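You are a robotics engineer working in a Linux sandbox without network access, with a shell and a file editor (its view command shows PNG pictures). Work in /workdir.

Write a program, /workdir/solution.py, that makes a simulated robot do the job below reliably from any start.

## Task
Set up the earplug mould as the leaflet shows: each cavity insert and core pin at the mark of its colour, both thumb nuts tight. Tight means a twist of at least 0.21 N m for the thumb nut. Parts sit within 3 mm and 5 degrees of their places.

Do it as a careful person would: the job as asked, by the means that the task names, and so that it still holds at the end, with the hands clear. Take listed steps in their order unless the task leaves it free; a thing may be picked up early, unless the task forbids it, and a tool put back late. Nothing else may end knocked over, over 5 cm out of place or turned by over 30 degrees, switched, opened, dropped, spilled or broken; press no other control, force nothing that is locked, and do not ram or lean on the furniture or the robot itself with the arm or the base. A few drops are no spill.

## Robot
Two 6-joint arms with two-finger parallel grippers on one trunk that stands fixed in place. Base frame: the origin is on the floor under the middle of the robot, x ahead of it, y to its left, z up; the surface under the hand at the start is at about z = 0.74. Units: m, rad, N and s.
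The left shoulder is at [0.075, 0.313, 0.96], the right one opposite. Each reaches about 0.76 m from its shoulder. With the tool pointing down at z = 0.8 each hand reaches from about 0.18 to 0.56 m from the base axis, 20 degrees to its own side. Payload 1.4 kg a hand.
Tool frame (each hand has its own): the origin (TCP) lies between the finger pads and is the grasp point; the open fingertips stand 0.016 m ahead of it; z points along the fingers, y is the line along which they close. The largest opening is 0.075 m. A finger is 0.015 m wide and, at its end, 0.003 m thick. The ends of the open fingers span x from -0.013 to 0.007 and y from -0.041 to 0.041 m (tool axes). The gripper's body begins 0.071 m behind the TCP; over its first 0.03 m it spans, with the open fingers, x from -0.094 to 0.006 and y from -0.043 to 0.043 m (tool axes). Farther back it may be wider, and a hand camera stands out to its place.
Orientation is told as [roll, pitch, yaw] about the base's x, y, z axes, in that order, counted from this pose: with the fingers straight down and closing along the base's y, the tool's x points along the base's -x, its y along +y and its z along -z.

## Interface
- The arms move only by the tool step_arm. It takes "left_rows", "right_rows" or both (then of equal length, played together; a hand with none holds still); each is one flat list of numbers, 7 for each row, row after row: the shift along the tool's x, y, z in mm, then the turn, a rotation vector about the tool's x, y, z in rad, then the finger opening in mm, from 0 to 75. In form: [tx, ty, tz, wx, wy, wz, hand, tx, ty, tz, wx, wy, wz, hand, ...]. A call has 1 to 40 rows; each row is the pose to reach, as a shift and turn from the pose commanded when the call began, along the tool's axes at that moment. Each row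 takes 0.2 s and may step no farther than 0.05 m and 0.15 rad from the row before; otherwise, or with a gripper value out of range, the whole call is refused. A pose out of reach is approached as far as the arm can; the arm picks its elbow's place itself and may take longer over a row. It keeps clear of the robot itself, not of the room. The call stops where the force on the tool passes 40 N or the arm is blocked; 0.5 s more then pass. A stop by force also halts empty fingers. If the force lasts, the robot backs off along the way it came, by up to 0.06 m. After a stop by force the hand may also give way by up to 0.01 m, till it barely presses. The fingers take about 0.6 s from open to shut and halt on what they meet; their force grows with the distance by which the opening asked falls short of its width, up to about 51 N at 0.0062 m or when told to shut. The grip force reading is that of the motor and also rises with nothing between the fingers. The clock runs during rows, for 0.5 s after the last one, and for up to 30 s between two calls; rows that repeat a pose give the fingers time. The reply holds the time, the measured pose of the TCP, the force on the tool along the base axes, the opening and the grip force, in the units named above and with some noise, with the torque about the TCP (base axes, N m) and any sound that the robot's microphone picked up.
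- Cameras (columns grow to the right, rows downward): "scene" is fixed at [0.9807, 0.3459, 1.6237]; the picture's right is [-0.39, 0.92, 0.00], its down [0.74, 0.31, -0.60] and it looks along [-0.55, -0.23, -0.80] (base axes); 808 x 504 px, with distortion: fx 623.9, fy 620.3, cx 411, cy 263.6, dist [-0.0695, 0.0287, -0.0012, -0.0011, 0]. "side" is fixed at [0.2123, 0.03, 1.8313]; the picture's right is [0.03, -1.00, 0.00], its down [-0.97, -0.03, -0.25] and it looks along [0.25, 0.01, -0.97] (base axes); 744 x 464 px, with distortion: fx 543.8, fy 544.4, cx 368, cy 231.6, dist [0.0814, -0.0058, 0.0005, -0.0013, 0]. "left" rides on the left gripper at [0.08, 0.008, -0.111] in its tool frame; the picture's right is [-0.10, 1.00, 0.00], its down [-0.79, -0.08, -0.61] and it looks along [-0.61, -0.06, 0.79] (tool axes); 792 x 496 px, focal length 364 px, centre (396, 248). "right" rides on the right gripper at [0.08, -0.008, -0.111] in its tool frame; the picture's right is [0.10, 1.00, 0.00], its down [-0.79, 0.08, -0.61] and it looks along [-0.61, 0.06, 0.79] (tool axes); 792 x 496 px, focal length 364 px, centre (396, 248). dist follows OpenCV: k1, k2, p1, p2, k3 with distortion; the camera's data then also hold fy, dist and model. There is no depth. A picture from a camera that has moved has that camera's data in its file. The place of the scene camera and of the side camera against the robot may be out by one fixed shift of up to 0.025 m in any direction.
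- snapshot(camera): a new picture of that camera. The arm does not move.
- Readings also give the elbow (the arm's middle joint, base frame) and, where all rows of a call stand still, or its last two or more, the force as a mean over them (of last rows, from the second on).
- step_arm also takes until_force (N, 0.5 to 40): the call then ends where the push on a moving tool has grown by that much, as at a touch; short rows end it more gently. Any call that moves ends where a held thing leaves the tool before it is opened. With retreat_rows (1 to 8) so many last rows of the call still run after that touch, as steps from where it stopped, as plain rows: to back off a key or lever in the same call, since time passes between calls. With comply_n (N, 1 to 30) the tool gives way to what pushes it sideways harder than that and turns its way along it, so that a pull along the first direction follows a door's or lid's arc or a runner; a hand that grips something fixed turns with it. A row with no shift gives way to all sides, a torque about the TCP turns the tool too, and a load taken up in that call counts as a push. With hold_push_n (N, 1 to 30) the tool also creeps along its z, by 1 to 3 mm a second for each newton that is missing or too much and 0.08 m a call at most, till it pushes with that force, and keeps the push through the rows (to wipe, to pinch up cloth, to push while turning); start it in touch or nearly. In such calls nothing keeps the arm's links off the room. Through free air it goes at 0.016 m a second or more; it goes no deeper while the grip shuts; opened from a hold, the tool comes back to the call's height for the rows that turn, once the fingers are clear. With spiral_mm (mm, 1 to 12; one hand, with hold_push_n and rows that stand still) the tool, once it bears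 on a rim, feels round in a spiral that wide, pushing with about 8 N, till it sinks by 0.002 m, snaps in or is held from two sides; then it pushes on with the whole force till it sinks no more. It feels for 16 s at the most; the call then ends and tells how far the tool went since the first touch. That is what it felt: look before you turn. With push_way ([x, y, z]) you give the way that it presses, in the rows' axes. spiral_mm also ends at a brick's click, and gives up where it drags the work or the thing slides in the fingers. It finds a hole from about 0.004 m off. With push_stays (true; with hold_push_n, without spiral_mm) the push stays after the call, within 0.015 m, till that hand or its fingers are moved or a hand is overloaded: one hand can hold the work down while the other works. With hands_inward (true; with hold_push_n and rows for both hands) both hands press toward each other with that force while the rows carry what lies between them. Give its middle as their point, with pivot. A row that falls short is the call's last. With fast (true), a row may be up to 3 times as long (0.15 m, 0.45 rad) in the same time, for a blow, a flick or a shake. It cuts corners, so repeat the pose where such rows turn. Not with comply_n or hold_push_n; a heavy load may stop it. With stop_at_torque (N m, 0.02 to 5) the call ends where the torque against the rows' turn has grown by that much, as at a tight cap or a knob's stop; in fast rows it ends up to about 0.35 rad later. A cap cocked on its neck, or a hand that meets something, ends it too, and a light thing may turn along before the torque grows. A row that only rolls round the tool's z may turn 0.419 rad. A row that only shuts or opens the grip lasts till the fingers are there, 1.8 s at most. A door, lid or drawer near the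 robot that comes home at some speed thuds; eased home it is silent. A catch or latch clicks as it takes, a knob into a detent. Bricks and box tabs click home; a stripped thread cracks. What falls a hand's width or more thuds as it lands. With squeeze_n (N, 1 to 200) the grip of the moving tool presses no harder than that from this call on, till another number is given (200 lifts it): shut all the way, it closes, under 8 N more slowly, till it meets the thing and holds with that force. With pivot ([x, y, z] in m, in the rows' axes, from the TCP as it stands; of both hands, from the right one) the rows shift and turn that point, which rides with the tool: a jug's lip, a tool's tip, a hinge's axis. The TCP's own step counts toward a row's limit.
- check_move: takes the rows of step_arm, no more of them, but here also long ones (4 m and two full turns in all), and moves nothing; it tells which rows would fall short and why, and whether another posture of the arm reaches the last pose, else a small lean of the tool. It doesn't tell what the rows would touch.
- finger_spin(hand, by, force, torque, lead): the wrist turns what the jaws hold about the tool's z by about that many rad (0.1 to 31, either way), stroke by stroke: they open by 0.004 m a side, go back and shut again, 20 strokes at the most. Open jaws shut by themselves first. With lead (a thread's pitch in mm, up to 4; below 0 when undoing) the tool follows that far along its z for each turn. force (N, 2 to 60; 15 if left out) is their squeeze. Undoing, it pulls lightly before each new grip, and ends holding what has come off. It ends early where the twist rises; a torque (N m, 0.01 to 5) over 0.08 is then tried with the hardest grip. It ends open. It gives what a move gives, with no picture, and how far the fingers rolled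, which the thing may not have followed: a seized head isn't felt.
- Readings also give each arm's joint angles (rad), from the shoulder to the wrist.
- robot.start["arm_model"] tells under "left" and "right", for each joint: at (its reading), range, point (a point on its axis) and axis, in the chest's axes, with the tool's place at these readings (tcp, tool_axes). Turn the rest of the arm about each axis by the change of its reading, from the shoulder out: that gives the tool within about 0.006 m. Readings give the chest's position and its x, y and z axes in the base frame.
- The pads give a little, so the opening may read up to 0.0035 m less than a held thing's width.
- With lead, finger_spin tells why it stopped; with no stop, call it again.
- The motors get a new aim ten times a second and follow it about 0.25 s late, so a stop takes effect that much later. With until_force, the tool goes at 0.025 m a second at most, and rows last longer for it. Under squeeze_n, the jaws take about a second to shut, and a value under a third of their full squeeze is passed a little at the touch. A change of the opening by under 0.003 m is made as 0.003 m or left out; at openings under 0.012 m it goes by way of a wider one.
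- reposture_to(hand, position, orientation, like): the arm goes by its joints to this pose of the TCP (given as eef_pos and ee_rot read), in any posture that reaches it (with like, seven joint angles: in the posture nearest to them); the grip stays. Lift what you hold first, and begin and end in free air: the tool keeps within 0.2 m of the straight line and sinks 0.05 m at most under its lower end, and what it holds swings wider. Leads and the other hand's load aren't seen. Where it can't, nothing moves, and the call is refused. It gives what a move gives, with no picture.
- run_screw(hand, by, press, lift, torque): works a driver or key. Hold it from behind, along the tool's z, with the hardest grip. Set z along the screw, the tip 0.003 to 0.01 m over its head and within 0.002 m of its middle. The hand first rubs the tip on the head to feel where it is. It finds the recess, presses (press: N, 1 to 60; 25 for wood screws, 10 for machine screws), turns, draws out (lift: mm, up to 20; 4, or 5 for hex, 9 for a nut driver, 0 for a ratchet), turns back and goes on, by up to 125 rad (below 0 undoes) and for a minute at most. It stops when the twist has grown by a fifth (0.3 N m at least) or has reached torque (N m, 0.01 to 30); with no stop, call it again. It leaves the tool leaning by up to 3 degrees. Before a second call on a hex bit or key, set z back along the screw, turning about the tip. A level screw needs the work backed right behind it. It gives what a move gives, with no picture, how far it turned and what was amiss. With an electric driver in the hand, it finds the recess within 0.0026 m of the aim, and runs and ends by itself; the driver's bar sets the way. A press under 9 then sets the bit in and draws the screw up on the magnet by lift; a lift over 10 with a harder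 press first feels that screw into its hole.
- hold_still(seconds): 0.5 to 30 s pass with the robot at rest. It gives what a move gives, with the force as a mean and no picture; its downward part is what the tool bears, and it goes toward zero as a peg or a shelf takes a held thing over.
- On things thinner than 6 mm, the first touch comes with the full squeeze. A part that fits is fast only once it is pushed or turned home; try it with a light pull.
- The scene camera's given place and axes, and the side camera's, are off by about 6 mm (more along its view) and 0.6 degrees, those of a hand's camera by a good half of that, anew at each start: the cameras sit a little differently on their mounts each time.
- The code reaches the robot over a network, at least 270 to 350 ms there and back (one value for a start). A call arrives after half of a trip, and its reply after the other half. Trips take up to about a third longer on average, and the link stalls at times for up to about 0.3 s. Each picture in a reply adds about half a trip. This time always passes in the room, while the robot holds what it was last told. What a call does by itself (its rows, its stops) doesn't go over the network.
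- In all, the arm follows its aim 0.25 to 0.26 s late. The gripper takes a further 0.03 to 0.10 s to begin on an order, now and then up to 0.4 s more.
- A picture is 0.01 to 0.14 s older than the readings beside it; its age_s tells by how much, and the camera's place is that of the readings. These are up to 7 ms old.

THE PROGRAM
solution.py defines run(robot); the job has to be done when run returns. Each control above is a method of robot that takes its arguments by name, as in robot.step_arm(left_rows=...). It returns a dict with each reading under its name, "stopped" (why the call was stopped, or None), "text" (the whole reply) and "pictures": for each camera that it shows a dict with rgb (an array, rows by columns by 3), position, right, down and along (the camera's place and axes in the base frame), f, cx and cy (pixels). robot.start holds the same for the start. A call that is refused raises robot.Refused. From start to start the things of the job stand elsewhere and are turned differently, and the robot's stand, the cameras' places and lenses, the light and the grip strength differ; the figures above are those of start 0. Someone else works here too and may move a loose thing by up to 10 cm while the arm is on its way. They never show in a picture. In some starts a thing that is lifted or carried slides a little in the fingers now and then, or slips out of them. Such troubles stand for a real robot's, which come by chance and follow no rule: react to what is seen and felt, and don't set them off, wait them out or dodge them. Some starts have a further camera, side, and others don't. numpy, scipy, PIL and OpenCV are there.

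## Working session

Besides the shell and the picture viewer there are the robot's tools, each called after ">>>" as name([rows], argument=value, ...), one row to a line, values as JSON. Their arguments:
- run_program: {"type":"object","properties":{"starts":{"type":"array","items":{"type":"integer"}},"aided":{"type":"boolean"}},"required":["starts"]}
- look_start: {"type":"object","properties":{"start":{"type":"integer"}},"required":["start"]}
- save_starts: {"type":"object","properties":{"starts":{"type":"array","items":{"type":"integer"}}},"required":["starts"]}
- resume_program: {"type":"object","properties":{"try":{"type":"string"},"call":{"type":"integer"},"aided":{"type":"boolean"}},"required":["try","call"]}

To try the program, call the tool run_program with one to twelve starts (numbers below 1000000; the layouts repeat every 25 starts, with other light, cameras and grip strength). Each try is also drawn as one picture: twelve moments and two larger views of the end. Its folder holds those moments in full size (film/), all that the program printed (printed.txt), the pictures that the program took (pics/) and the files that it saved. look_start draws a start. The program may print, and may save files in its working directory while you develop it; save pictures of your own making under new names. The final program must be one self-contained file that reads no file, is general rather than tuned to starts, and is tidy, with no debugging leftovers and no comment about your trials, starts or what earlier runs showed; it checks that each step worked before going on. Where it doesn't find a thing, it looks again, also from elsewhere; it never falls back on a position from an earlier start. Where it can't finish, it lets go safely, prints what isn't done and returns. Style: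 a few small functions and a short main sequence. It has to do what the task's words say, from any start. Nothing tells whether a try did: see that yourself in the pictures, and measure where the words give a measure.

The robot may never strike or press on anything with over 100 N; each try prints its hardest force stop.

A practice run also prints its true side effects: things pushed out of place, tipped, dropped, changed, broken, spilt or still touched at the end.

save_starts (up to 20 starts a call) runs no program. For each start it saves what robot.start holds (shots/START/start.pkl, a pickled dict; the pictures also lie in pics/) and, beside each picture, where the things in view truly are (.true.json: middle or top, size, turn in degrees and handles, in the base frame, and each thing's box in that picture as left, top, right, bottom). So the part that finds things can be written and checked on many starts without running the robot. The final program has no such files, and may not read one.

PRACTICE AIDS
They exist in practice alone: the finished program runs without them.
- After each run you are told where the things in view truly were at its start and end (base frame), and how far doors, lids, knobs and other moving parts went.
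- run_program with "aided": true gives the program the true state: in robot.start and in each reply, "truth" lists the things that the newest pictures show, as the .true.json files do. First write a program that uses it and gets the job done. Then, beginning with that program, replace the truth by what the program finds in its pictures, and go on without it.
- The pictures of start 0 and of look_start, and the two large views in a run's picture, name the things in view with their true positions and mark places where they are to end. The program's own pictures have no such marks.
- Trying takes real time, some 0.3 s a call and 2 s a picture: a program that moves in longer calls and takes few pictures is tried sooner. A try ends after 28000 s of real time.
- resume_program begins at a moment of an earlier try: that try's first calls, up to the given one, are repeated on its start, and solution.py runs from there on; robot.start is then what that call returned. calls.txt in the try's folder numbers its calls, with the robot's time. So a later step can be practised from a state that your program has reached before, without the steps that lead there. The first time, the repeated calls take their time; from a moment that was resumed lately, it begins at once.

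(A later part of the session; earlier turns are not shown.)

```bash
cd /workdir; cat src/a_geometry.py src/b_shapes.py src/c_vision.py
```

```text
import copy
import itertools
from contextlib import suppress
from functools import partial

import cv2
import numpy as np
from scipy.optimize import least_squares
from scipy.spatial.transform import Rotation

MM = 0.001
DEG = np.pi / 180
X, Y, Z = np.eye(3)
DOWN = np.diag([-1.0, 1.0, -1.0])
inv = np.linalg.inv
norm = np.linalg.norm


# ---------------------------------------------------------------- geometry

def rot(vector):
    return cv2.Rodrigues(np.array(vector, float))[0]


def rotvec(R):
    return Rotation.from_matrix(R).as_rotvec()


def pose(R=np.eye(3), p=(0, 0, 0)):
    T = np.eye(4)
    T[:3, :3], T[:3, 3] = R, p
    return T


def apply(T, points):
    return np.asarray(points) @ T[:3, :3].T + T[:3, 3]


def nudged(T, step):
    """T shifted by step[:3] and turned about its own origin by step[3:]."""
    return pose(rot(step[3:]) @ T[:3, :3], T[:3, 3] + step[:3])


def shifted(T, shift):
    return pose(T[:3, :3], T[:3, 3] + shift)


def offset(T, origin):
    """The step that nudges origin to T."""
    return np.r_[T[:3, 3] - origin[:3, 3], rotvec(T[:3, :3] @ origin[:3, :3].T)]


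def unit(vector):
    return vector / np.maximum(norm(vector, axis=-1, keepdims=True), 1e-12)


def heading(vector):
    return np.arctan2(vector[1], vector[0])


def level(yaw):
    return np.array([np.cos(yaw), np.sin(yaw), 0.0])


def wrap(angle):
    return (angle + np.pi) % (2 * np.pi) - np.pi


def angle_between(a, b):
    return np.arctan2(norm(np.cross(a, b)), np.dot(a, b))


def swing(a, b):
    """The shortest turn that takes direction a to direction b."""
    return rot(unit(np.cross(a, b) + 1e-9 * Y) * angle_between(a, b))


def facing(yaw, lean=0.0, roll=0.0):
    """Tool axes: fingers down, leant forward by lean, the whole turned by yaw."""
    return rot(yaw * Z) @ rot(-lean * Y) @ rot(roll * X) @ DOWN


# ---------------------------------------------------------------- shapes of the things

TABLE = 0.74
COLOURS = ("green", "blue", "red", "purple")
HUES = {"red": (-16, 10), "orange": (10, 29), "brass": (29, 66), "green": (100, 160),
        "blue": (200, 242), "purple": (250, 300)}
ROW = dict(zip(COLOURS, np.array([-48, -16, 16, 48]) * MM))


def line(a, b, count):
    """Edge points as rows of place and direction; the inside lies to their left."""
    a, b = np.array(a, float), np.array(b, float)
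    t = np.linspace(0, 1, count + 2)[1:-1, None]
    return np.c_[(a + t * (b - a)) * MM, np.tile(unit(b - a), (count, 1))]


def rectangle(x, y, width, depth, counts, z=0.0):
    corners = [(x + i * width / 2, y + j * depth / 2, z) for i, j in ((-1, -1), (1, -1), (1, 1), (-1, 1))]
    return np.vstack([line(corners[i], corners[(i + 1) % 4], counts[i % 2]) for i in range(4)])


def circle(x, y, radius, count, z=0.0):
    a = np.arange(count) * 2 * np.pi / count
    return np.c_[np.c_[x + radius * np.cos(a), y + radius * np.sin(a), z + 0 * a] * MM, -np.sin(a), np.cos(a), 0 * a]


def turned(profile, x=0.0, y=0.0, count=48):
    """Points on a round body, from its (height, radius) profile."""
    return np.vstack([circle(x, y, radius, count, z)[:, :3] for z, radius in profile])


def box(low, high):
    return np.array(list(itertools.product(*zip(low, high)))) * MM


class Part:
    """A part's shape: body holds points on its hull, and tints holds points inside each of its colours."""

    def lowest(self, T):
        return apply(T, self.body)[:, 2].min()

    def sunk(self, depth):
        return self


class Plate(Part):
    """A flat part with four colour marks; its origin is the middle of its top face."""

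    def __init__(self, name, size, mark_y, mark_depth, holes):
        self.name, self.width, self.middle, self.posts = name, size[1] * MM, np.zeros(3), []
        self.body = box((-size[0] / 2, -size[1] / 2, -size[2]), (size[0] / 2, size[1] / 2, 0))
        self.marks = {c: np.array([ROW[c], mark_y * MM, 0]) for c in COLOURS}
        self.tints = {c: turned([(0, 2)], *self.marks[c][:2] / MM, 6) for c in COLOURS}
        self.groups = [(c, rectangle(ROW[c] / MM, mark_y, 24, mark_depth, (8, 5), 0.25)) for c in COLOURS]
        self.groups += [("hole", circle(x, y, r, 24 if r > 8 else 14)) for x, y, r in holes]
        self.groups += [("rim", rectangle(0, 0, size[0], size[1], (24, 8)))]

    def bearing(self, x, y, top, radius, rings=()):
        """This plate with an upright cylinder on it, whose top shows rings of these radii."""
        plate = copy.copy(self)
        plate.posts = self.posts + [np.array([x, y, top, radius]) * MM]
        plate.groups = self.groups + [("edge", circle(x, y, r, 24 if r > 8 else 14, top)) for r in rings]
        return plate

    def edges(self, eye):
        """The edges that no post hides from eye, with their kinds."""
        edges = np.vstack([points for _, points in self.groups])
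        kinds = np.array([kind for kind, points in self.groups for _ in points])
        for *centre, top, radius in self.posts:
            rise = top - edges[:, 2:3]
            run = (eye[:2] - edges[:, :2]) * rise / np.maximum(eye[2] - edges[:, 2:3], MM)
            share = np.sum((centre - edges[:, :2]) * run, axis=1) / (np.sum(run ** 2, axis=1) + 1e-12)
            nearest = edges[:, :2] + run * np.clip(share, 0, 1)[:, None]
            free = (rise[:, 0] < 0.5 * MM) | (norm(nearest - centre, axis=1) > radius + MM)
            edges, kinds = edges[free], kinds[free]
        return edges, kinds


TIP = 0.016
STUDS = [np.array([x, 4, 0]) * MM for x in (-88, 88)]
LID_SEAT = np.array([0, 4, 26]) * MM
BOLSTER = Plate("bolster", (210, 68, 26), -25, 14, [(ROW[c] / MM, -2, 12.25) for c in COLOURS])
LID = Plate("lid", (200, 56, 10), -21.5, 9,
            [(ROW[c] / MM, -6, 4.25) for c in COLOURS] + [(0, 17, 4.25), (-88, 0, 5.25), (88, 0, 5.25)])
SEATED_LID = LID
for stud_x in (-88, 88):
    BOLSTER = BOLSTER.bearing(stud_x, 4, 40.2, 5, [3.1]).bearing(stud_x, 4, 16.1, 10.2, [10.2])
    SEATED_LID = SEATED_LID.bearing(stud_x, 0, 14.2, 4, [3.1])

# A finger in tool axes, with y counted outward from its pad: its outline and its bulk.
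FINGER_OUTLINE = [((-22.5, 0, -5), (-5.2, 0, 15.6), 14), ((-5.2, 0, 15.6), (3.5, 0, 15.7), 8),
                  ((5, 3.6, 16), (8, 6.1, -12), 16)]
FINGER_BULK = [np.array([(-5, 0, 16), (4, 0, 16), (5, 3.6, 16), (8, 6.1, -12), (8, 0, -12), (-28, 0, -12)]) * MM,
               np.array([(8, 6.1, -12), (8, 0, -12), (-28, 0, -12), (-60, 0, -60), (13, 0, -60), (13, 32, -60)]) * MM]


class Round(Part):
    """A round part; its origin is the middle of its foot and its z runs up its axis.

    In mm: profile lists (height, radius) from the foot up, and from the height tint on it is coloured;
    bores lists (height, radius) of the holes in its ends, and pinch is the height at which the fingers take it.
    A part that cannot stand by itself comes in a holder that is sleeve deep.
    """

    def __init__(self, name, colour, profile, pinch, bores=(), tint=0.0, sleeve=0.0):
        self.name, self.colour, self.profile = name, colour, np.array(profile, float)
        self.height, self.width = profile[-1][0] * MM, 2 * self.profile[:, 1].max() * MM
        self.pinch, self.sleeve, self.tint, self.floor = Z * pinch * MM, sleeve * MM, (tint - 0.1) * MM, -1
        self.body = turned(profile, count=16)
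        self.patch = turned([(z, r) for z, r in profile if z >= tint])
        self.tints = {colour: turned([(profile[-1][0], 0.88 * profile[-1][1])], count=16)}
        self.top_rings = [r for z, r in (profile[-1], *bores) if z]
        slopes = np.arctan2(*np.diff(self.profile, axis=0).T)
        rings = [*self.profile[np.r_[True, np.abs(np.diff(slopes)) > 0.7, True]], *bores]
        self.rings = np.vstack([circle(0, 0, r, int(12 + 2 * r), z) for z, r in rings])

    @property
    def middle(self):
        return self.patch.mean(axis=0)

    def sunk(self, depth):
        """This part with its foot out of sight in a hole."""
        part = copy.copy(self)
        part.floor, part.patch = depth, np.maximum(self.patch, [-1, -1, depth])
        return part

    def loose(self, T):
        """This part as it shows when it waits at pose T."""
        return self.sunk(self.sleeve) if self.sleeve and T[2, 2] > 0.9 else self

    def edges(self, eye):
        """The rings and flanks that can be seen from eye, with their kinds."""
        edges = [self.rings]
        for (z0, r0), (z1, r1) in zip(self.profile, self.profile[1:]):
            if z1 - z0 > 3:
                reach = (r0 + (r1 - r0) / (z1 - z0) * (eye[2] / MM - z0)) * MM / norm(eye[:2])
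                for side in (-1, 1) * int(abs(reach) < 1):
                    out = level(heading(eye) + side * np.arccos(reach))
                    edges.append(line(out * r0 + Z * z0, out * r1 + Z * z1, int((z1 - z0) / 2)))
        edges = np.vstack(edges)
        rays = edges[:, None, :3] / MM + unit(eye - edges[:, None, :3]) * np.geomspace(0.6, 45, 25)[:, None]
        radius = np.interp(rays[..., 2], *self.profile.T, left=0, right=0)
        free = np.all(norm(rays[..., :2], axis=2) > radius - 0.05, axis=1) & (edges[:, 2] > self.floor)
        return edges[free], np.where(edges[free, 2] > self.tint, "edge", "rim")


INSERTS = {c: Round(c + " insert", c, [(0, 10), (2, 12), (27.3, 12), (28, 11.45)], pinch=21, bores=[(28, bore)])
           for c, bore in zip(COLOURS, (4.85, 5.45, 6.1, 6.7))}
PIN = [(0, 1), (2.2, 2.15), (13, 2.15), (13, 3.95), (22, 3.95), (22, 8), (34, 8), (36, 6.8)]
PINS = {c: Round(c + " pin", c, PIN, pinch=29.5, tint=22, sleeve=21.5) for c in COLOURS}
NUT = Round("thumb nut", "brass", [(0, 9), (5.7, 9), (5.7, 13.65), (16, 13.3)], pinch=11.5,
            bores=[(0, 4.95), (16, 4.45)])
NOZZLE = Round("nozzle", "orange", [(0, 2.85), (1.6, 3.8), (8.8, 3.8), (8.8, 6.8), (16.8, 9.9), (29, 10)],
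               pinch=22, sleeve=9.5)
# The ways in which a round part may rest: upside down, upright, leaning or lying.
UPSIDE_DOWN = rot(np.pi * Y)
STANCES = [np.eye(3)] + [rot(yaw * DEG * Z) @ rot(tilt * DEG * Y)
                         for tilt in (17, 52, 72, 90) for yaw in range(0, 360, 30)]


# ---------------------------------------------------------------- pictures

class Picture:
    """A white-balanced picture of a hand camera, with the camera's pose."""

    def __init__(self, data, camera):
        rgb = data["rgb"].astype(np.float32)
        grey = rgb.mean(axis=2)
        bright = (grey > np.median(grey)) & (rgb.max(axis=2) < 250)
        self.rgb = rgb / np.median(rgb[bright], axis=0)
        self.hsv = cv2.cvtColor(cv2.GaussianBlur(self.rgb, (0, 0), 0.7), cv2.COLOR_RGB2HSV)
        self.f, self.centre = data["f"], np.array([data["cx"], data["cy"]]) - 0.5
        self.camera, self.masks = camera, {}
        self.hidden = np.zeros(grey.shape, np.uint8)

    def mask(self, colour):
        if colour not in self.masks:
            hue, saturation, value = cv2.split(self.hsv)
            low, high = HUES[colour]
            least = 0.42 if colour in ("brass", "orange") else 0.25
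            inside = ((hue - low) % 360 < high - low) & (saturation > least) & (saturation * value > 0.035)
            self.masks[colour] = inside.astype(np.float32)
        return self.masks[colour]

    def blobs(self, colour, least=12):
        """The pixels of each patch of a colour."""
        mask = cv2.morphologyEx(self.mask(colour).astype(np.uint8), cv2.MORPH_OPEN, np.ones((2, 2)))
        count, labels, stats, _ = cv2.connectedComponentsWithStats(mask)
        return [np.argwhere(labels[y:y + h, x:x + w] == i)[:, ::-1] + [x - 0.5, y - 0.5]
                for i, (x, y, w, h, area) in enumerate(stats) if i and area >= least]

    def project(self, points):
        q = (points - self.camera[:3, 3]) @ self.camera[:3, :3]
        return self.f * q[..., :2] / np.maximum(q[..., 2:], 0.01) + self.centre

    def ray(self, pixel):
        return unit(self.camera[:3, :3] @ np.r_[(pixel - self.centre) / self.f, 1])

    def on_level(self, pixel, z):
        ray = self.ray(pixel)
        return self.camera[:3, 3] + ray * (z - self.camera[2, 3]) / min(ray[2], -0.05)

    def covered(self, solids):
        """What the hand and these convex solids hide."""
        hidden = self.hidden.copy()
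        for solid in solids:
            hull = cv2.convexHull(np.round(self.project(solid)).astype(np.int32))
            cv2.fillConvexPoly(hidden, hull, 1)
            cv2.polylines(hidden, [hull], True, 1, 4)
        return hidden

    def hide(self, solids):
        self.hidden = self.covered(solids)

    def without(self, solids):
        """This picture with some solids hidden."""
        picture = copy.copy(self)
        picture.hide(solids)
        return picture

    def shows(self, pixels, hidden):
        size = np.array(hidden.shape[::-1])
        inside = np.all((pixels > 3) & (pixels < size - 4), axis=-1)
        cells = np.clip(np.round(pixels).astype(int), 0, size - 1)
        return inside & (hidden[cells[..., 1], cells[..., 0]] == 0)

    def tinted(self, part, T):
        """The share of a part's colours that the picture shows, were the part at pose T."""
        shown = []
        for colour, points in part.tints.items():
            pixels = self.project(apply(T, points))
            column, row = np.round(pixels[self.shows(pixels, self.hidden)]).astype(int).T
            shown += list(self.mask(colour)[row, column])
        return sum(shown) / max(len(shown), 4)

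    def find_edges(self, pixels, outward, kinds, reach):
        """How far outward each expected edge truly lies, and whether it was found."""
        steps = np.arange(-reach - 2, reach + 2.1, 0.5)
        grid = pixels[:, None] + steps[:, None] * outward[:, None]
        along = (outward[:, ::-1] * [1, -1])[:, None]

        def scan(image):
            return sum(cv2.remap(image, (grid + k * along).astype(np.float32), None, cv2.INTER_LINEAR,
                                 borderMode=cv2.BORDER_REPLICATE) for k in (-0.8, 0, 0.8)) / 3

        colour = scan(self.rgb)
        change = colour[:, 5:-3] - colour[:, 3:-5]
        strength = norm(change, axis=2)
        score = strength / np.sqrt(norm(colour[:, 4:-4], axis=2) + 0.1)
        for kind in set(kinds):
            rows = kinds == kind
            if kind in HUES:
                inside = scan(self.mask(kind))[rows]
                score[rows] *= np.clip(inside[:, :-8] - inside[:, 8:], 0, 1) ** 2
            elif kind == "hole":
                score[rows] *= change[rows].sum(axis=2) > 0
        score[:, 1:-1] *= (strength[:, 1:-1] >= strength[:, :-2]) & (strength[:, 1:-1] >= strength[:, 2:])
        score *= 1 - 0.5 * (steps[4:-4] / reach) ** 2
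        best = score[:, 1:-1].argmax(axis=1) + 1
        rows = np.arange(len(best))
        a, b, c = (strength[rows, best + k] for k in (-1, 0, 1))
        peak = np.clip((a - c) / np.minimum(a - 2 * b + c, -1e-9), -1, 1)
        return steps[4:-4][best] + 0.25 * peak, score[rows, best] > 0.025


class Fit:
    """A thing's pose, moved from a guess until its edges lie on those of a picture.

    edges(T) gives the edge points and their kinds at pose T; trust is the information
    matrix of the guess, and sharpness that of the picture alone.
    """

    def __init__(self, picture, guess, trust, edges, hidden, reaches=(8, 5, 3, 2, 2), start=None):
        self.T = guess if start is None else start
        for reach in reaches:
            points, directions, self.kinds = edges(self.T)
            pixels = picture.project(points)
            outward = unit(picture.project(points + 1e-4 * directions) - pixels)[:, ::-1] * [-1, 1]
            self.visible = picture.shows(pixels, hidden)
            shift, found = picture.find_edges(pixels, outward, self.kinds, reach)
            used = (found & self.visible) * np.where(self.kinds == "rim", 0.3, 1.0)
            self.seen = pixels + shift[:, None] * outward
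            own = apply(inv(self.T), points)
            for width in (reach / 2, reach / 4, reach / 5):
                points = apply(self.T, own)
                pixels = picture.project(points)
                miss = np.sum((self.seen - pixels) * outward, axis=1)
                slope = np.stack([np.sum((picture.project(points + 1e-5 * e) - pixels) * outward, axis=1)
                                  for e in np.eye(3)], axis=1) / 1e-5
                J = np.c_[slope, np.cross(points - self.T[:3, 3], slope)]
                weighted = J.T * used / (1 + (miss / width) ** 2) / 0.7 ** 2
                self.sharpness = weighted @ J
                pull = weighted @ miss - trust @ offset(self.T, guess)
                self.T = nudged(self.T, np.linalg.solve(self.sharpness + trust, pull))
        self.miss = np.where(found & self.visible, miss, 9)
        self.agrees = np.abs(self.miss) < 0.9
        self.trust = inv(inv(trust + self.sharpness / 4) + inv(trusted(0.6 * MM, 0.4 * DEG)))

    def share(self, kinds=None):
        """The share of the visible edge points that the picture bears out."""
        rows = self.kinds != "rim" if kinds is None else np.isin(self.kinds, kinds)
        return self.agrees[rows].sum() / max(self.visible[rows].sum(), 8)


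def trusted(shift, turn, R=np.eye(3)):
    """The information matrix of a pose known to these spreads (m and rad) along and about the axes R."""
    axes = np.kron(np.eye(2), R)
    return axes @ np.diag(np.r_[np.ones(3) * shift, np.ones(3) * turn] ** -2.0) @ axes.T


def fit_edges(picture, thing, guess, trust, reaches=(8, 5, 3, 2, 2), start=None):
    """Fit a plate or a round part by its edges."""
    def edges(T):
        rows, kinds = thing.edges(apply(inv(T), picture.camera[:3, 3]))
        return apply(T, rows[:, :3]), rows[:, 3:] @ T[:3, :3].T, kinds

    return Fit(picture, guess, trust, edges, picture.hidden, reaches, start)


def on_bench(point):
    return 0.1 < point[0] < 0.69 and abs(point[1]) < 0.7 and -0.025 < point[2] - TABLE < 0.09


def plate_guesses(picture, plate, z):
    """Level poses at which a plate's marks would lie on patches of their colours."""
    spots = {c: [picture.on_level(b.mean(axis=0), z) for b in picture.blobs(c)] for c in COLOURS}
    guesses = []
    for first, second in itertools.combinations(COLOURS, 2):
        for a, b in itertools.product(spots[first], spots[second]):
            scale = norm(b - a) / (ROW[second] - ROW[first])
            if 0.75 < scale < 1.3 and on_bench(a):
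                expected = {c: a + unit(b - a) * scale * (ROW[c] - ROW[first]) for c in COLOURS}
                votes = sum(any(norm(s - expected[c]) < 6 * MM for s in spots[c]) for c in COLOURS)
                R = rot(heading(b - a) * Z)
                eye = picture.camera[:3, 3]
                guesses.append((votes, pose(R, eye + (a - eye) / scale - R @ plate.marks[first])))
    distinct = []
    for _, T in sorted(guesses, key=lambda g: -g[0]):
        if all(norm(T[:3, 3] - other[:3, 3]) > 12 * MM for other in distinct):
            distinct.append(T)
    return [T @ pose(p=-Y * aside * MM) for aside in (0, 8, 16, 24) for T in distinct[:5]]


def find_plate(picture, plate, z, expected=None):
    """The best fit of a plate in the picture, or None; it lies no farther than a hand's length from expected."""
    trust, best = trusted(0.02, 4 * DEG), None
    guesses = plate_guesses(picture, plate, z)
    if expected is not None:
        guesses = [T for T in [expected] + guesses if norm(offset(T, expected)[:2]) < 0.16]
    for guess in guesses:
        fit = fit_edges(picture, plate, guess, trust)
        fit = fit_edges(picture, plate, fit.T, trust, (3, 2, 2))
        sound = (fit.share(COLOURS) > 0.68 and fit.share(["hole", "edge"]) > 0.55 and fit.agrees.sum() > 60
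                 and abs(fit.T[2, 3] - z) < 0.045 and angle_between(fit.T[:3, 2], Z) < 14 * DEG)
        if sound and (best is None or fit.agrees.sum() > best.agrees.sum()):
            best = fit
        if best and best.share() > 0.8:
            break
    return best


def finger_solids(gap):
    return [(bulk + Y * gap / 2) * [1, side, 1] for bulk in FINGER_BULK for side in (-1, 1)]


def fit_fingers(picture, tool, gap):
    """Where the fingers truly are before the camera."""
    outline = np.vstack([line(*edge) for edge in FINGER_OUTLINE]) + np.r_[Y * gap / 2, 0, 0, 0]
    both = np.vstack([outline * [1, 1, 1, -1, -1, -1], outline * [1, -1, 1, 1, -1, 1]])

    def edges(T):
        return apply(T, both[:, :3]), both[:, 3:] @ T[:3, :3].T, np.full(len(both), "hole")

    return Fit(picture, tool, trusted(5 * MM, 1e-4), edges, np.zeros_like(picture.hidden), (24, 16, 10, 5, 3, 2))


def fit_patch(picture, part, guess, trust, reaches=(8, 5, 3)):
    """A rough fit of a round part by the outline of its colour."""
    def edges(T):
        points = apply(T, part.patch)
        pixels = picture.project(points)
        ring = cv2.convexHull(pixels.astype(np.float32), clockwise=True, returnPoints=False)[:, 0]
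        ring = np.r_[ring, ring[0]]
        run = np.r_[0, np.cumsum(norm(np.diff(pixels[ring], axis=0), axis=1))]
        at = (np.arange(40) + 0.5) / 40 * run[-1]

        def outline(where):
            return np.stack([np.interp(where, run, points[ring, k], period=run[-1]) for k in range(3)], axis=1)

        return outline(at), unit(outline(at + 1) - outline(at - 1)), np.full(len(at), part.colour)

    return Fit(picture, guess, trust, edges, picture.hidden, reaches)


def fit_round(picture, part, guess, trust):
    return fit_edges(picture, part, guess, trust, (3, 2, 2), fit_patch(picture, part, guess, trust).T)


def overlap(picture, part, T, outline):
    """How well a part's colour at pose T covers an outline, from 0 to 1."""
    hull = cv2.convexHull(picture.project(apply(T, part.patch)).astype(np.float32))
    common = cv2.intersectConvexConvex(outline, hull)[0]
    return common / (cv2.contourArea(outline) + cv2.contourArea(hull) - common)


def resting(picture, part, outline, R, z):
    """The pose, turned by R and resting at height z, that puts a part's colour behind an outline."""
    T = pose(R, Z * (z - part.lowest(pose(R))))
    middle = apply(T, part.middle)
    centre = (outline[:, 0].min(axis=0) + outline[:, 0].max(axis=0)) / 2
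    return shifted(T, picture.on_level(centre, middle[2]) - middle)


def by_sight(picture, T, depth, turn):
    """The trust in a pose that is known along the line of sight to within depth, and less well across it."""
    return trusted([3 * MM, 3 * MM, depth], turn, swing(Z, unit(T[:3, 3] - picture.camera[:3, 3])))


def fit_resting(picture, part, outline, T):
    """A round part's pose from a rough guess, with the share and the number of its edge points that are seen."""
    shown, turn = part.loose(T), 0.3 * DEG if abs(T[2, 2]) > 0.99 else 7 * DEG
    for _ in range(2):
        fit = fit_round(picture, shown, T, trusted(np.array([8, 8, 3]) * MM, turn))
        T = fit.T
    sound = fit.share() > 0.62 and overlap(picture, shown, T, outline) > 0.65
    if T[2, 2] > np.cos((13 if part.sleeve else 7) * DEG):
        T = pose(p=apply(T, part.middle) - part.middle)
    return T, sound * (fit.share() + fit.share(["edge", "rim"])) / 2, fit.agrees.sum()


def find_rounds(picture, part, likely, levels):
    """The poses of such parts, the surest first; likely is their expected stance.

    They rest on one of the levels, each given by its height and a test of its extent.
    """
    found = []
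    for blob in picture.blobs(part.colour, 60):
        if not picture.shows(blob, picture.hidden).all():
            continue
        outline, fits = cv2.convexHull(blob.astype(np.float32)), []
        for stances, count, credit in ([likely], 2, 0.1), ([UPSIDE_DOWN], 2, 0.0), (STANCES, 10, 0.0):
            guesses = [(resting(picture, part.loose(R), outline, R, z), spans) for R in stances for z, spans in levels]
            guesses = [(overlap(picture, part.loose(T), T, outline), T) for T, spans in guesses if spans(T[:3, 3])]
            for cover, guess in sorted(guesses, key=lambda guess: -guess[0])[:count]:
                if cover > 0.55:
                    T, share, points = fit_resting(picture, part, outline, guess)
                    fits.append((share + credit + 0.004 * points, share + credit, T))
        merit, score, T = max(fits, key=lambda fit: fit[0], default=(0, 0, None))
        log("   blob", len(blob), round(score, 2), T is not None and np.r_[T[:3, 3] * 1000, T[:3, 2]])
        if score > 0.8:
            found.append((merit, T))
    return [T for _, T in sorted(found, key=lambda fit: -fit[0])]
```

```bash
cd /workdir; cat src/d_arm.py src/e_mould.py
```

```text
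# ---------------------------------------------------------------- arms

JOINTS = [0, 1, 3, 4, 5, 6]
STIFFNESS = np.array([80, 80, 80, 10, 10, 10.0])  # N m per rad
PLAY = np.array([3.2, 1.0, 0.7, 0.7, 1.8, 0.8]) * 1e-3
LAG = np.array([[-12, -29, -21, -14, -16, -14], [12, 21, 15, 14, 16, 14]]) * 1e-3  # friction, down and up
MARGIN = np.array([0.1, 0.1, 0.3, 0.08, 0.2, 0.08])
WRIST = np.array([0, 0, 0, 1, 1, 1])
OPEN = 0.075
CLEAR = 0.865
JOINT_PACE = np.array([0.07, 0.08, 0.08, 0.12, 0.12, 0.13])
ROW_WEIGHT = np.array([1, 1, 1, 0.2, 0.2, 0.2])
# How the arm differs from its model: joint offsets, joint sag, the tool's shift and turn, and the height.
ERRORS = np.r_[np.zeros(6), 0, 0.03, 0, 0.1, 0.1, 0, np.zeros(7)]
DOUBT = np.r_[0.01, 0.02, 0.02, 0.04, 0.03, 0.05, 0, 0.02, 0.04, 0.1, 0.1, 0, [1.5 * MM] * 3, [0.4 * DEG] * 3, 4 * MM]


class Arm:
    """One arm: its kinematics as the camera corrects them, and moves that allow for friction."""

    def __init__(self, robot, side):
        self.robot, self.side, self.sign = robot, side, 1 if side == "left" else -1
        model, chest = robot.start["arm_model"][side], np.array(robot.start["chest position"])
        self.zero = np.array(model["at"])[JOINTS]
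        self.low, self.high = np.array(model["range"])[JOINTS].T
        self.points = np.array(model["point"])[JOINTS] + chest
        self.axes = unit(np.array(model["axis"])[JOINTS])
        axes = Rotation.from_matrix(np.array(model["tool_axes"]).T).as_matrix()
        self.tool = pose(axes, model["tcp"] + chest)
        self.errors, self.sights = ERRORS.copy(), []
        self.held, self.grasp, self.watched, self.stray = None, None, None, np.zeros(3)
        self.q, self.gap, self.lag, self.load = self.zero.copy(), OPEN, LAG.copy(), 0.0
        self.take(robot.start)
        self.command = self.chain(self.zero)[0]
        self.mount = inv(self.command) @ camera_pose(robot.start["pictures"][side])

    def chain(self, q):
        """The tool's pose by the nominal model, with each joint's point and axis."""
        T, points, axes = np.eye(4), [], []
        for point, axis, turn in zip(self.points, self.axes, q - self.zero):
            points.append(apply(T, point))
            axes.append(T[:3, :3] @ axis)
            R = rot(axis * turn)
            T = T @ pose(R, point - R @ point)
        return T @ self.tool, np.array(points), np.array(axes)

    def jacobian(self, q, at=None):
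        T, points, axes = self.chain(q)
        return np.c_[np.cross(axes, (T[:3, 3] if at is None else at) - points), axes].T

    def levers(self, q):
        return -self.jacobian(q, apply(self.chain(q)[0], (-0.044, 0, -0.11)))[2]

    def place(self, q):
        """The tool's true pose at these joint angles."""
        e = self.errors
        T = self.chain(q + e[:6] + e[6:12] * self.levers(q))[0] @ pose(rot(e[15:18]), e[12:15])
        return shifted(T, e[18] * Z)

    @property
    def T(self):
        return self.place(self.q)

    def solve(self, T, q=None, loose=False):
        """Joint angles that put the tool at T, or None; loose gives up the turn for the place."""
        low, high = self.low + MARGIN, self.high - MARGIN
        if q is None:
            q = self.zero * [0, 1, 1, 1, 1, 0]
            q[0] = self.axes[0, 2] * self.bearing(T[:3, 3])
        weight = ROW_WEIGHT ** (2 if loose else 1)
        for _ in range(25):
            miss = offset(T, self.place(q)) * weight
            if norm(miss) < 5e-5:
                return q
            J = self.jacobian(q) * weight[:, None]
            step = np.linalg.solve(J.T @ J + 2e-5 * np.eye(6), J.T @ miss)
            J[:, (q <= low) & (step < 0) | (q >= high) & (step > 0)] = 0
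            step = np.linalg.solve(J.T @ J + 2e-5 * np.eye(6), J.T @ miss)
            q = np.clip(q + step / max(1, np.abs(step).max() / 0.5), low, high)
            if np.abs(step).max() < 1e-5:
                break
        return q if loose else None

    def bearing(self, point):
        """The heading from the shoulder to a point."""
        return heading(point - self.points[0])

    def reaches(self, T, rise=0.0):
        """Whether the tool can be at T, and higher by rise, with the hand clear of the robot's base."""
        hand = apply(T, [self.mount[:3, 3], (-0.094, 0, -0.085), (0, 0, 0)])
        if np.any((hand[:, 0] < 0.205) & (hand[:, 2] < 0.9)):
            return False
        q = self.solve(T)
        return q is not None and self.solve(shifted(T, Z * rise), q) is not None

    def take(self, reply):
        """Take over the readings of a reply."""
        self.reply = reply
        q = np.array(reply[self.side + "_joint angles"])[JOINTS]
        read = pose(Rotation.from_euler("xyz", reply[self.side + "_ee_rot"]).as_matrix() @ DOWN,
                    reply[self.side + "_eef_pos"])
        weight = np.array([4, 4, 4, 1, 1, 1]) / 4e-4
        J = self.jacobian(q) * weight[:, None]
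        q += np.linalg.solve(J.T @ J + np.eye(6) / 5e-4 ** 2, J.T @ (offset(read, self.chain(q)[0]) * weight))
        self.q = np.clip(self.q, q - PLAY, q + PLAY)
        self.opening = reply[self.side + "_finger_gap"]

    def send(self, aims):
        """Play rows of joint aims."""
        poses = [self.command]
        for aim in aims:
            T = self.chain(np.clip(aim, self.low + 0.01, self.high - 0.01))[0]
            last, step = poses[-1], offset(T, poses[-1])
            count = int(max(norm(step[:3]) / 0.045, norm(step[3:]) / 0.14)) + 1
            poses += [nudged(last, step * (i + 1) / count) for i in range(count)]
        for first in range(1, len(poses), 40):
            part = poses[first:first + 40]
            rows = [inv(self.command) @ T for T in part]
            flat = [float(v) for D in rows for v in (*D[:3, 3] / MM, *rotvec(D[:3, :3]), self.gap / MM)]
            self.take(self.robot.step_arm(**{self.side + "_rows": flat}))
            self.command = part[-1]
            trouble = self.reply["stopped"]
            if trouble:
                self.command = self.chain(self.q)[0]
            elif "out of reach" in self.reply["text"]:
                trouble = "fell short"
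            elif self.has_lost():
                trouble = "lost its load"
            if trouble:
                log("STOP", trouble, self.opening, self.T[:3, 3], [k + str(v) for k, v in self.reply.items() if "reach" in k or "sound" in k])
                raise Mishap(f"the {self.side} arm {trouble}")

    def has_lost(self):
        return self.held is not None and self.opening < self.held.width - 7 * MM

    def recover(self):
        """After a mishap: ease off, open unless a part is carried, rise, and set a command that is known exactly."""
        with suppress(Mishap):
            self.relax()
        if self.held is None or self.has_lost():
            self.held, self.load = None, 0.0
            self.grip(max(self.gap, min(self.opening + 0.008, OPEN)))
        with suppress(Mishap):
            self.follow(self.climb(self.q, CLEAR), free=False)
        command = self.chain(np.clip(self.q, self.low + MARGIN, self.high - MARGIN))[0]
        turn = Rotation.from_matrix(command[:3, :3] @ DOWN).as_euler("xyz")
        with suppress(self.robot.Refused):
            self.take(self.robot.reposture_to(hand=self.side, position=command[:3, 3].tolist(),
                                              orientation=turn.tolist(), like=self.reply[self.side + "_joint angles"]))
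            self.command = command

    def aims(self, path, force=(0, 0, 0), twist=0.0):
        """The aims that draw the joints along a path against friction, with a force and a twist to spare."""
        wrench = np.r_[force + self.load * Z, twist * Z]
        aims, at, way = [], self.q.copy(), np.zeros(6)
        for q in path:
            moves = np.abs(q - at) > 1.5e-3
            way, at = np.where(moves, np.sign(q - at), way), np.where(moves, q, at)
            lag = np.where(way > 0, self.lag[1], np.where(way < 0, self.lag[0], self.lag.mean(axis=0)))
            aims.append(q + lag + self.jacobian(q).T @ wrench / STIFFNESS)
        return aims, way

    def path(self, T, pace, start=None):
        """Joint angles along the straight way to T, pace metres to a row; None if out of reach."""
        q = self.q if start is None else start
        origin = self.place(q)
        step = offset(T, origin)
        count = int(max(norm(step[:3]), norm(step[3:]) * 0.2) / pace) + 1
        path = []
        for i in range(count):
            q = self.solve(nudged(origin, step * (i + 1) / count), q)
            if q is None:
                return None
            path.append(q)
        return path

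    def follow(self, path, force=(0, 0, 0), free=True, rest=3):
        aims, way = self.aims(path, force)
        before = self.q
        self.send(aims + aims[-1:] * rest)
        if free:
            for j in np.flatnonzero(way * (path[-1] - before) > 4e-3):
                self.lag[int(way[j] > 0), j] += 0.2 * np.clip(path[-1][j] - self.q[j], -0.008, 0.008)

    def move(self, T, pace=0.008, **options):
        path = self.path(T, pace)
        if path is None:
            raise Mishap("a pose is out of reach")
        self.follow(path, **options)

    def raised(self, q, z):
        at = self.place(q)
        return q if at[2, 3] >= z else self.solve(shifted(at, Z * (z - at[2, 3])), q, loose=True)

    def climb(self, q, floor):
        """Joint angles along the way straight up to a height."""
        return [self.raised(q, z) for z in np.arange(floor, self.place(q)[2, 3], -0.015)[::-1]] or [q]

    def travel(self, T, floor=CLEAR):
        """Go up to a clear height, across by the joints, and down to T or as near to it as the arm gets."""
        goal = self.solve(T)
        goal = self.solve(T, loose=True) if goal is None else goal
        up, down = self.climb(self.q, floor), self.climb(goal, floor)[::-1]
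        count = int(np.max(np.abs(down[0] - up[-1]) / JOINT_PACE)) + 1
        across = [self.raised(q, floor) for q in np.linspace(up[-1], down[0], count + 1)[1:]]
        self.follow(up + across + down + [goal], free=False)

    def settle(self, T, within=0.7 * MM, tries=4):
        for _ in range(tries):
            self.move(T)
            if norm(offset(T, self.T) * ROW_WEIGHT / [1, 1, 2, 4, 4, 4]) < within:
                break

    def trim(self, T, point, span=0.0):
        """Flick the wrist until the shoulder alone would lower a point of the tool to where it is at T.

        The wrist sticks and slips in finer steps than the big joints; span is the lever on which the yaw counts.
        """
        extra, last = np.zeros(6), np.zeros(6)
        for count in range(12):
            at = apply(self.T, point)
            J = self.jacobian(self.q, at)[[0, 1, 2, 5]] * [0, 1, 0, 1, 1, 1] * [[1], [1], [1], [span]]
            step = np.linalg.pinv(J) @ np.r_[apply(T, point) - at, offset(T, self.T)[5] * span] * WRIST
            miss = np.abs(step) * norm(J, axis=0)
            if norm(miss) < (0.2 + 0.03 * count) * MM:
                break
            way = np.sign(step) * (miss > 0.15 * MM)
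            extra += np.where(way * last > 0, 3.5e-3, 0) - np.where(way * last < 0, 3e-3, 0)
            last = np.where(way, way, last)
            rest = self.resting() + step * np.abs(way)
            self.send([rest + way * (0.6 * np.ptp(self.lag, axis=0) + extra + 0.4 * np.abs(step)), rest, rest])
        log("   trim", count, miss[3:] * 1000)

    def dip(self, depth):
        """Lower the tool by the shoulder alone, so that the other joints stay as they are."""
        turn = -depth / self.jacobian(self.q)[2, 1] * np.eye(6)[1]
        self.follow([self.q + turn * share for share in np.linspace(0.2, 1, 5)], free=False)

    def bear(self, T, forces):
        """Strain toward T, with one of these forces to spare in each row."""
        path = [self.solve(T, self.q, loose=True)]
        self.send([self.aims(path, force)[0][0] for force in forces])

    def grip(self, gap, squeeze=200):
        self.gap = gap
        self.take(self.robot.step_arm(**{self.side + "_rows": [0, 0, 0, 0, 0, 0, gap / MM] * 3}, squeeze_n=squeeze))

    def pinch(self, part, squeeze=200):
        """Shut the fingers on a part, and make sure by their opening that they have it."""
        gap = self.gap
        self.grip(0, squeeze)
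        log("  gripped", self.opening)
        if not -4 * MM < self.opening - part.width < MM:
            self.grip(max(gap, min(part.width + 0.01, OPEN)))
            raise Mishap(f"the fingers missed the {part.name}")

    def let_go(self, gap, rise):
        self.relax()
        self.grip(gap)
        self.held, self.load = None, 0.0
        self.move(shifted(self.T, Z * rise), 0.005)

    def look(self):
        picture = Picture(self.robot.snapshot(camera=self.side)["pictures"][self.side], self.T @ self.mount)
        picture.hidden = picture.covered([apply(self.T, solid) for solid in finger_solids(self.opening)])
        return picture

    def find_fingers(self):
        """Correct the camera's place on the hand by the fingers in its picture."""
        fit = fit_fingers(self.look(), self.T, self.opening)
        if fit.share() > 0.8:
            self.mount = inv(fit.T) @ self.T @ self.mount
        return fit.share() > 0.8

    def resting(self):
        return self.aims([self.q])[0][0]

    def relax(self):
        """Stop pressing on whatever the tool touches."""
        self.send([self.resting()] * 3)

    def park(self):
        self.travel(pose(facing(0), (0.27, 0.4 * self.sign, 0.95)))

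    def learn(self, fit, plate, z):
        """Correct the kinematics by all sights so far of plates that lie level and still; gives the plate's pose."""
        seen = inv(self.T) @ fit.T
        blur = max(1, (norm(seen[:3, 3] - self.mount[:3, 3]) / 0.22) ** 2) * (0.85 / fit.share()) ** 2
        self.sights.append((self.q, seen, z, blur, self.watched is plate))
        self.watched = plate

        def misfit(change):
            self.errors = ERRORS + change * DOUBT
            misses, before = [change], None
            for q, seen, z, blur, same in self.sights:
                T = self.place(q) @ seen
                misses.append(np.r_[(T[2, 3] - z) / (0.8 * MM), T[:2, 2] / (0.3 * DEG)] / blur)
                if same:
                    misses.append(offset(T, before[0])[[0, 1, 5]] / [MM, MM, 0.35 * DEG] / np.hypot(blur, before[1]))
                before = T, blur
            return np.concatenate(misses)

        start = (self.errors - ERRORS) / np.maximum(DOUBT, 1e-9)
        change = least_squares(misfit, start, loss="soft_l1", f_scale=2, xtol=1e-2, max_nfev=15).x
        self.errors = ERRORS + change * DOUBT
        log("   learn", len(self.sights), round(blur, 1), misfit(change)[-6:], self.errors[:6] * 1000)
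        return self.T @ seen


class Mishap(Exception):
    """A step that has gone wrong."""


def camera_pose(data):
    axes = Rotation.from_matrix(np.array([data["right"], data["down"], data["along"]]).T)
    return pose(axes.as_matrix(), data["position"])


# ---------------------------------------------------------------- the mould and the search for things

VIEWS = [(0.36, 0.25, 5), (0.43, 0.22, 20), (0.38, 0.08, 5), (0.34, 0.44, 5), (0.24, 0.25, 5), (0.24, 0.05, 5),
         (0.43, 0.38, 20), (0.43, 0.06, 20)]
BOLSTER_TOP = TABLE + 0.026


def views(arm):
    """Pictures of the arm's side of the bench from one place after another; a new search takes new places."""
    for x, y, lean in VIEWS:
        T = pointing(arm, np.array([x, y * arm.sign, 0.95]) + arm.stray, lean)
        if T is not None:
            arm.travel(T)
            yield arm.look()
    arm.stray = 0.035 * level(heading(arm.stray) + 2.4) - 0.02 * Z


def pointing(arm, point, least_lean, distance=0.0, turn=0.0, rise=0.0):
    """The most upright tool pose in easy reach whose fingertips point at a point from a distance, or None."""
    outward = arm.bearing(point)
    for lean, yaw in itertools.product(range(least_lean, 50, 5), (outward + turn, outward + turn / 2)):
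        R = facing(yaw, lean * DEG)
        T = pose(R, point - R[:, 2] * (TIP + distance))
        if arm.reaches(shifted(T, 0.015 * level(outward)), rise) and arm.reaches(T):
            return T
    return None


class Mould:
    """The bolster with what has been put on it; T is the pose of its uppermost plate, and z is its height."""

    def __init__(self):
        self.T, self.trust, self.plate, self.z, self.fitted = None, None, BOLSTER, BOLSTER_TOP, []

    def add(self, part, place):
        self.fitted.append((part, place))
        self.plate = self.plate.bearing(*place[:2] / MM, (place[2] + part.height) / MM, part.width / 2 / MM,
                                        part.top_rings)

    def cover(self):
        self.T, self.plate, self.z = self.T @ pose(p=LID_SEAT), SEATED_LID, self.z + LID_SEAT[2]

    def lies_under(self, point):
        return np.all(np.abs(apply(inv(self.T), point)[:2]) < (0.12, 0.05))

    def posts(self):
        """Upright cylinders (x, y, top, radius) that cover the mould."""
        body = [(x, y, 0, 0.017) for x in np.linspace(-0.09, 0.09, 13) for y in (-0.019, 0.017)]
        return [np.r_[apply(self.T, post[:3]), post[3]] for post in body + self.plate.posts]

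    def levelled(self, T):
        return pose(rot(heading(T[:3, 0]) * Z), [*T[:2, 3], self.z])

    def see(self, arm, picture):
        """Find the mould in a picture; the arm learns from the sight."""
        fit = find_plate(picture, self.plate, self.z, self.T)
        if fit is None or not on_bench(fit.T[:3, 3]):
            return False
        T = arm.learn(fit, self.plate, self.z)
        picture.camera = arm.T @ arm.mount
        trust = trusted(np.array([3, 3, 0.7]) * MM, np.array([0.2, 0.2, 2]) * DEG)
        fit = fit_edges(picture, self.plate, self.levelled(T), trust, (3, 2, 2))
        self.T, self.trust = fit.T, fit.trust
        return True

    def track(self, picture):
        """Follow the mould in a picture that shows only a little of it."""
        anchor = trusted(np.array([1, 1, 2 * MM]), np.array([0.7 * DEG, 0.7 * DEG, 1]))
        guess = nudged(self.T, np.linalg.solve(self.trust + anchor, anchor @ offset(self.levelled(self.T), self.T)))
        for reaches in (4, 3, 2, 2), (10, 6, 4, 2, 2):
            fit = fit_edges(picture, self.plate, guess, self.trust + anchor, reaches)
            log("   track", (offset(fit.T, self.T) * U6), round(fit.share(), 2), fit.agrees.sum())
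            if fit.share() > 0.5 and fit.agrees.sum() > 20:
                self.T, self.trust = fit.T, fit.trust
                return True
        return False

    def visit(self, arm, distance, turn=0.0, place=(0, 0, 0)):
        """Look at a place of the mould from a distance; True if the mould is seen."""
        T = pointing(arm, apply(self.T, place), 10, distance, turn)
        if T is None:
            return False
        arm.travel(T)
        return self.see(arm, look_holding(arm) if arm.held else arm.look())

    def overview(self, arm):
        """Look at the mould, and search for it if it is not where it was."""
        if not (any(self.visit(arm, *view) for view in ((0.11, 0), (0.12, 0.6), (0.12, -0.6), (0.18, 0)))
                or any(self.see(arm, picture) for picture in views(arm))):
            raise Mishap("the mould is not to be seen")


def make_way(arms, arm):
    """Park the other arm."""
    for other in arms:
        if other is not arm and other.T[1, 3] * other.sign < 0.37:
            other.park()


def calibrate(arms, mould):
    """Learn the first arm's errors from its fingers and from the bolster, seen from several sides."""
    arm, fingers = arms[0], False
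    make_way(arms, arm)
    arm.sights, arm.watched = [], None
    for _ in views(arm):
        fingers = fingers or arm.find_fingers()
        if fingers and mould.see(arm, arm.look()):
            break
    else:
        raise Mishap("the bolster is not to be seen")
    if sum(mould.visit(arm, *view) for view in ((0.18, 0), (0.13, 0.7), (0.13, -0.7), (0.11, 0))) < 2:
        raise Mishap("the bolster is hard to see")
```

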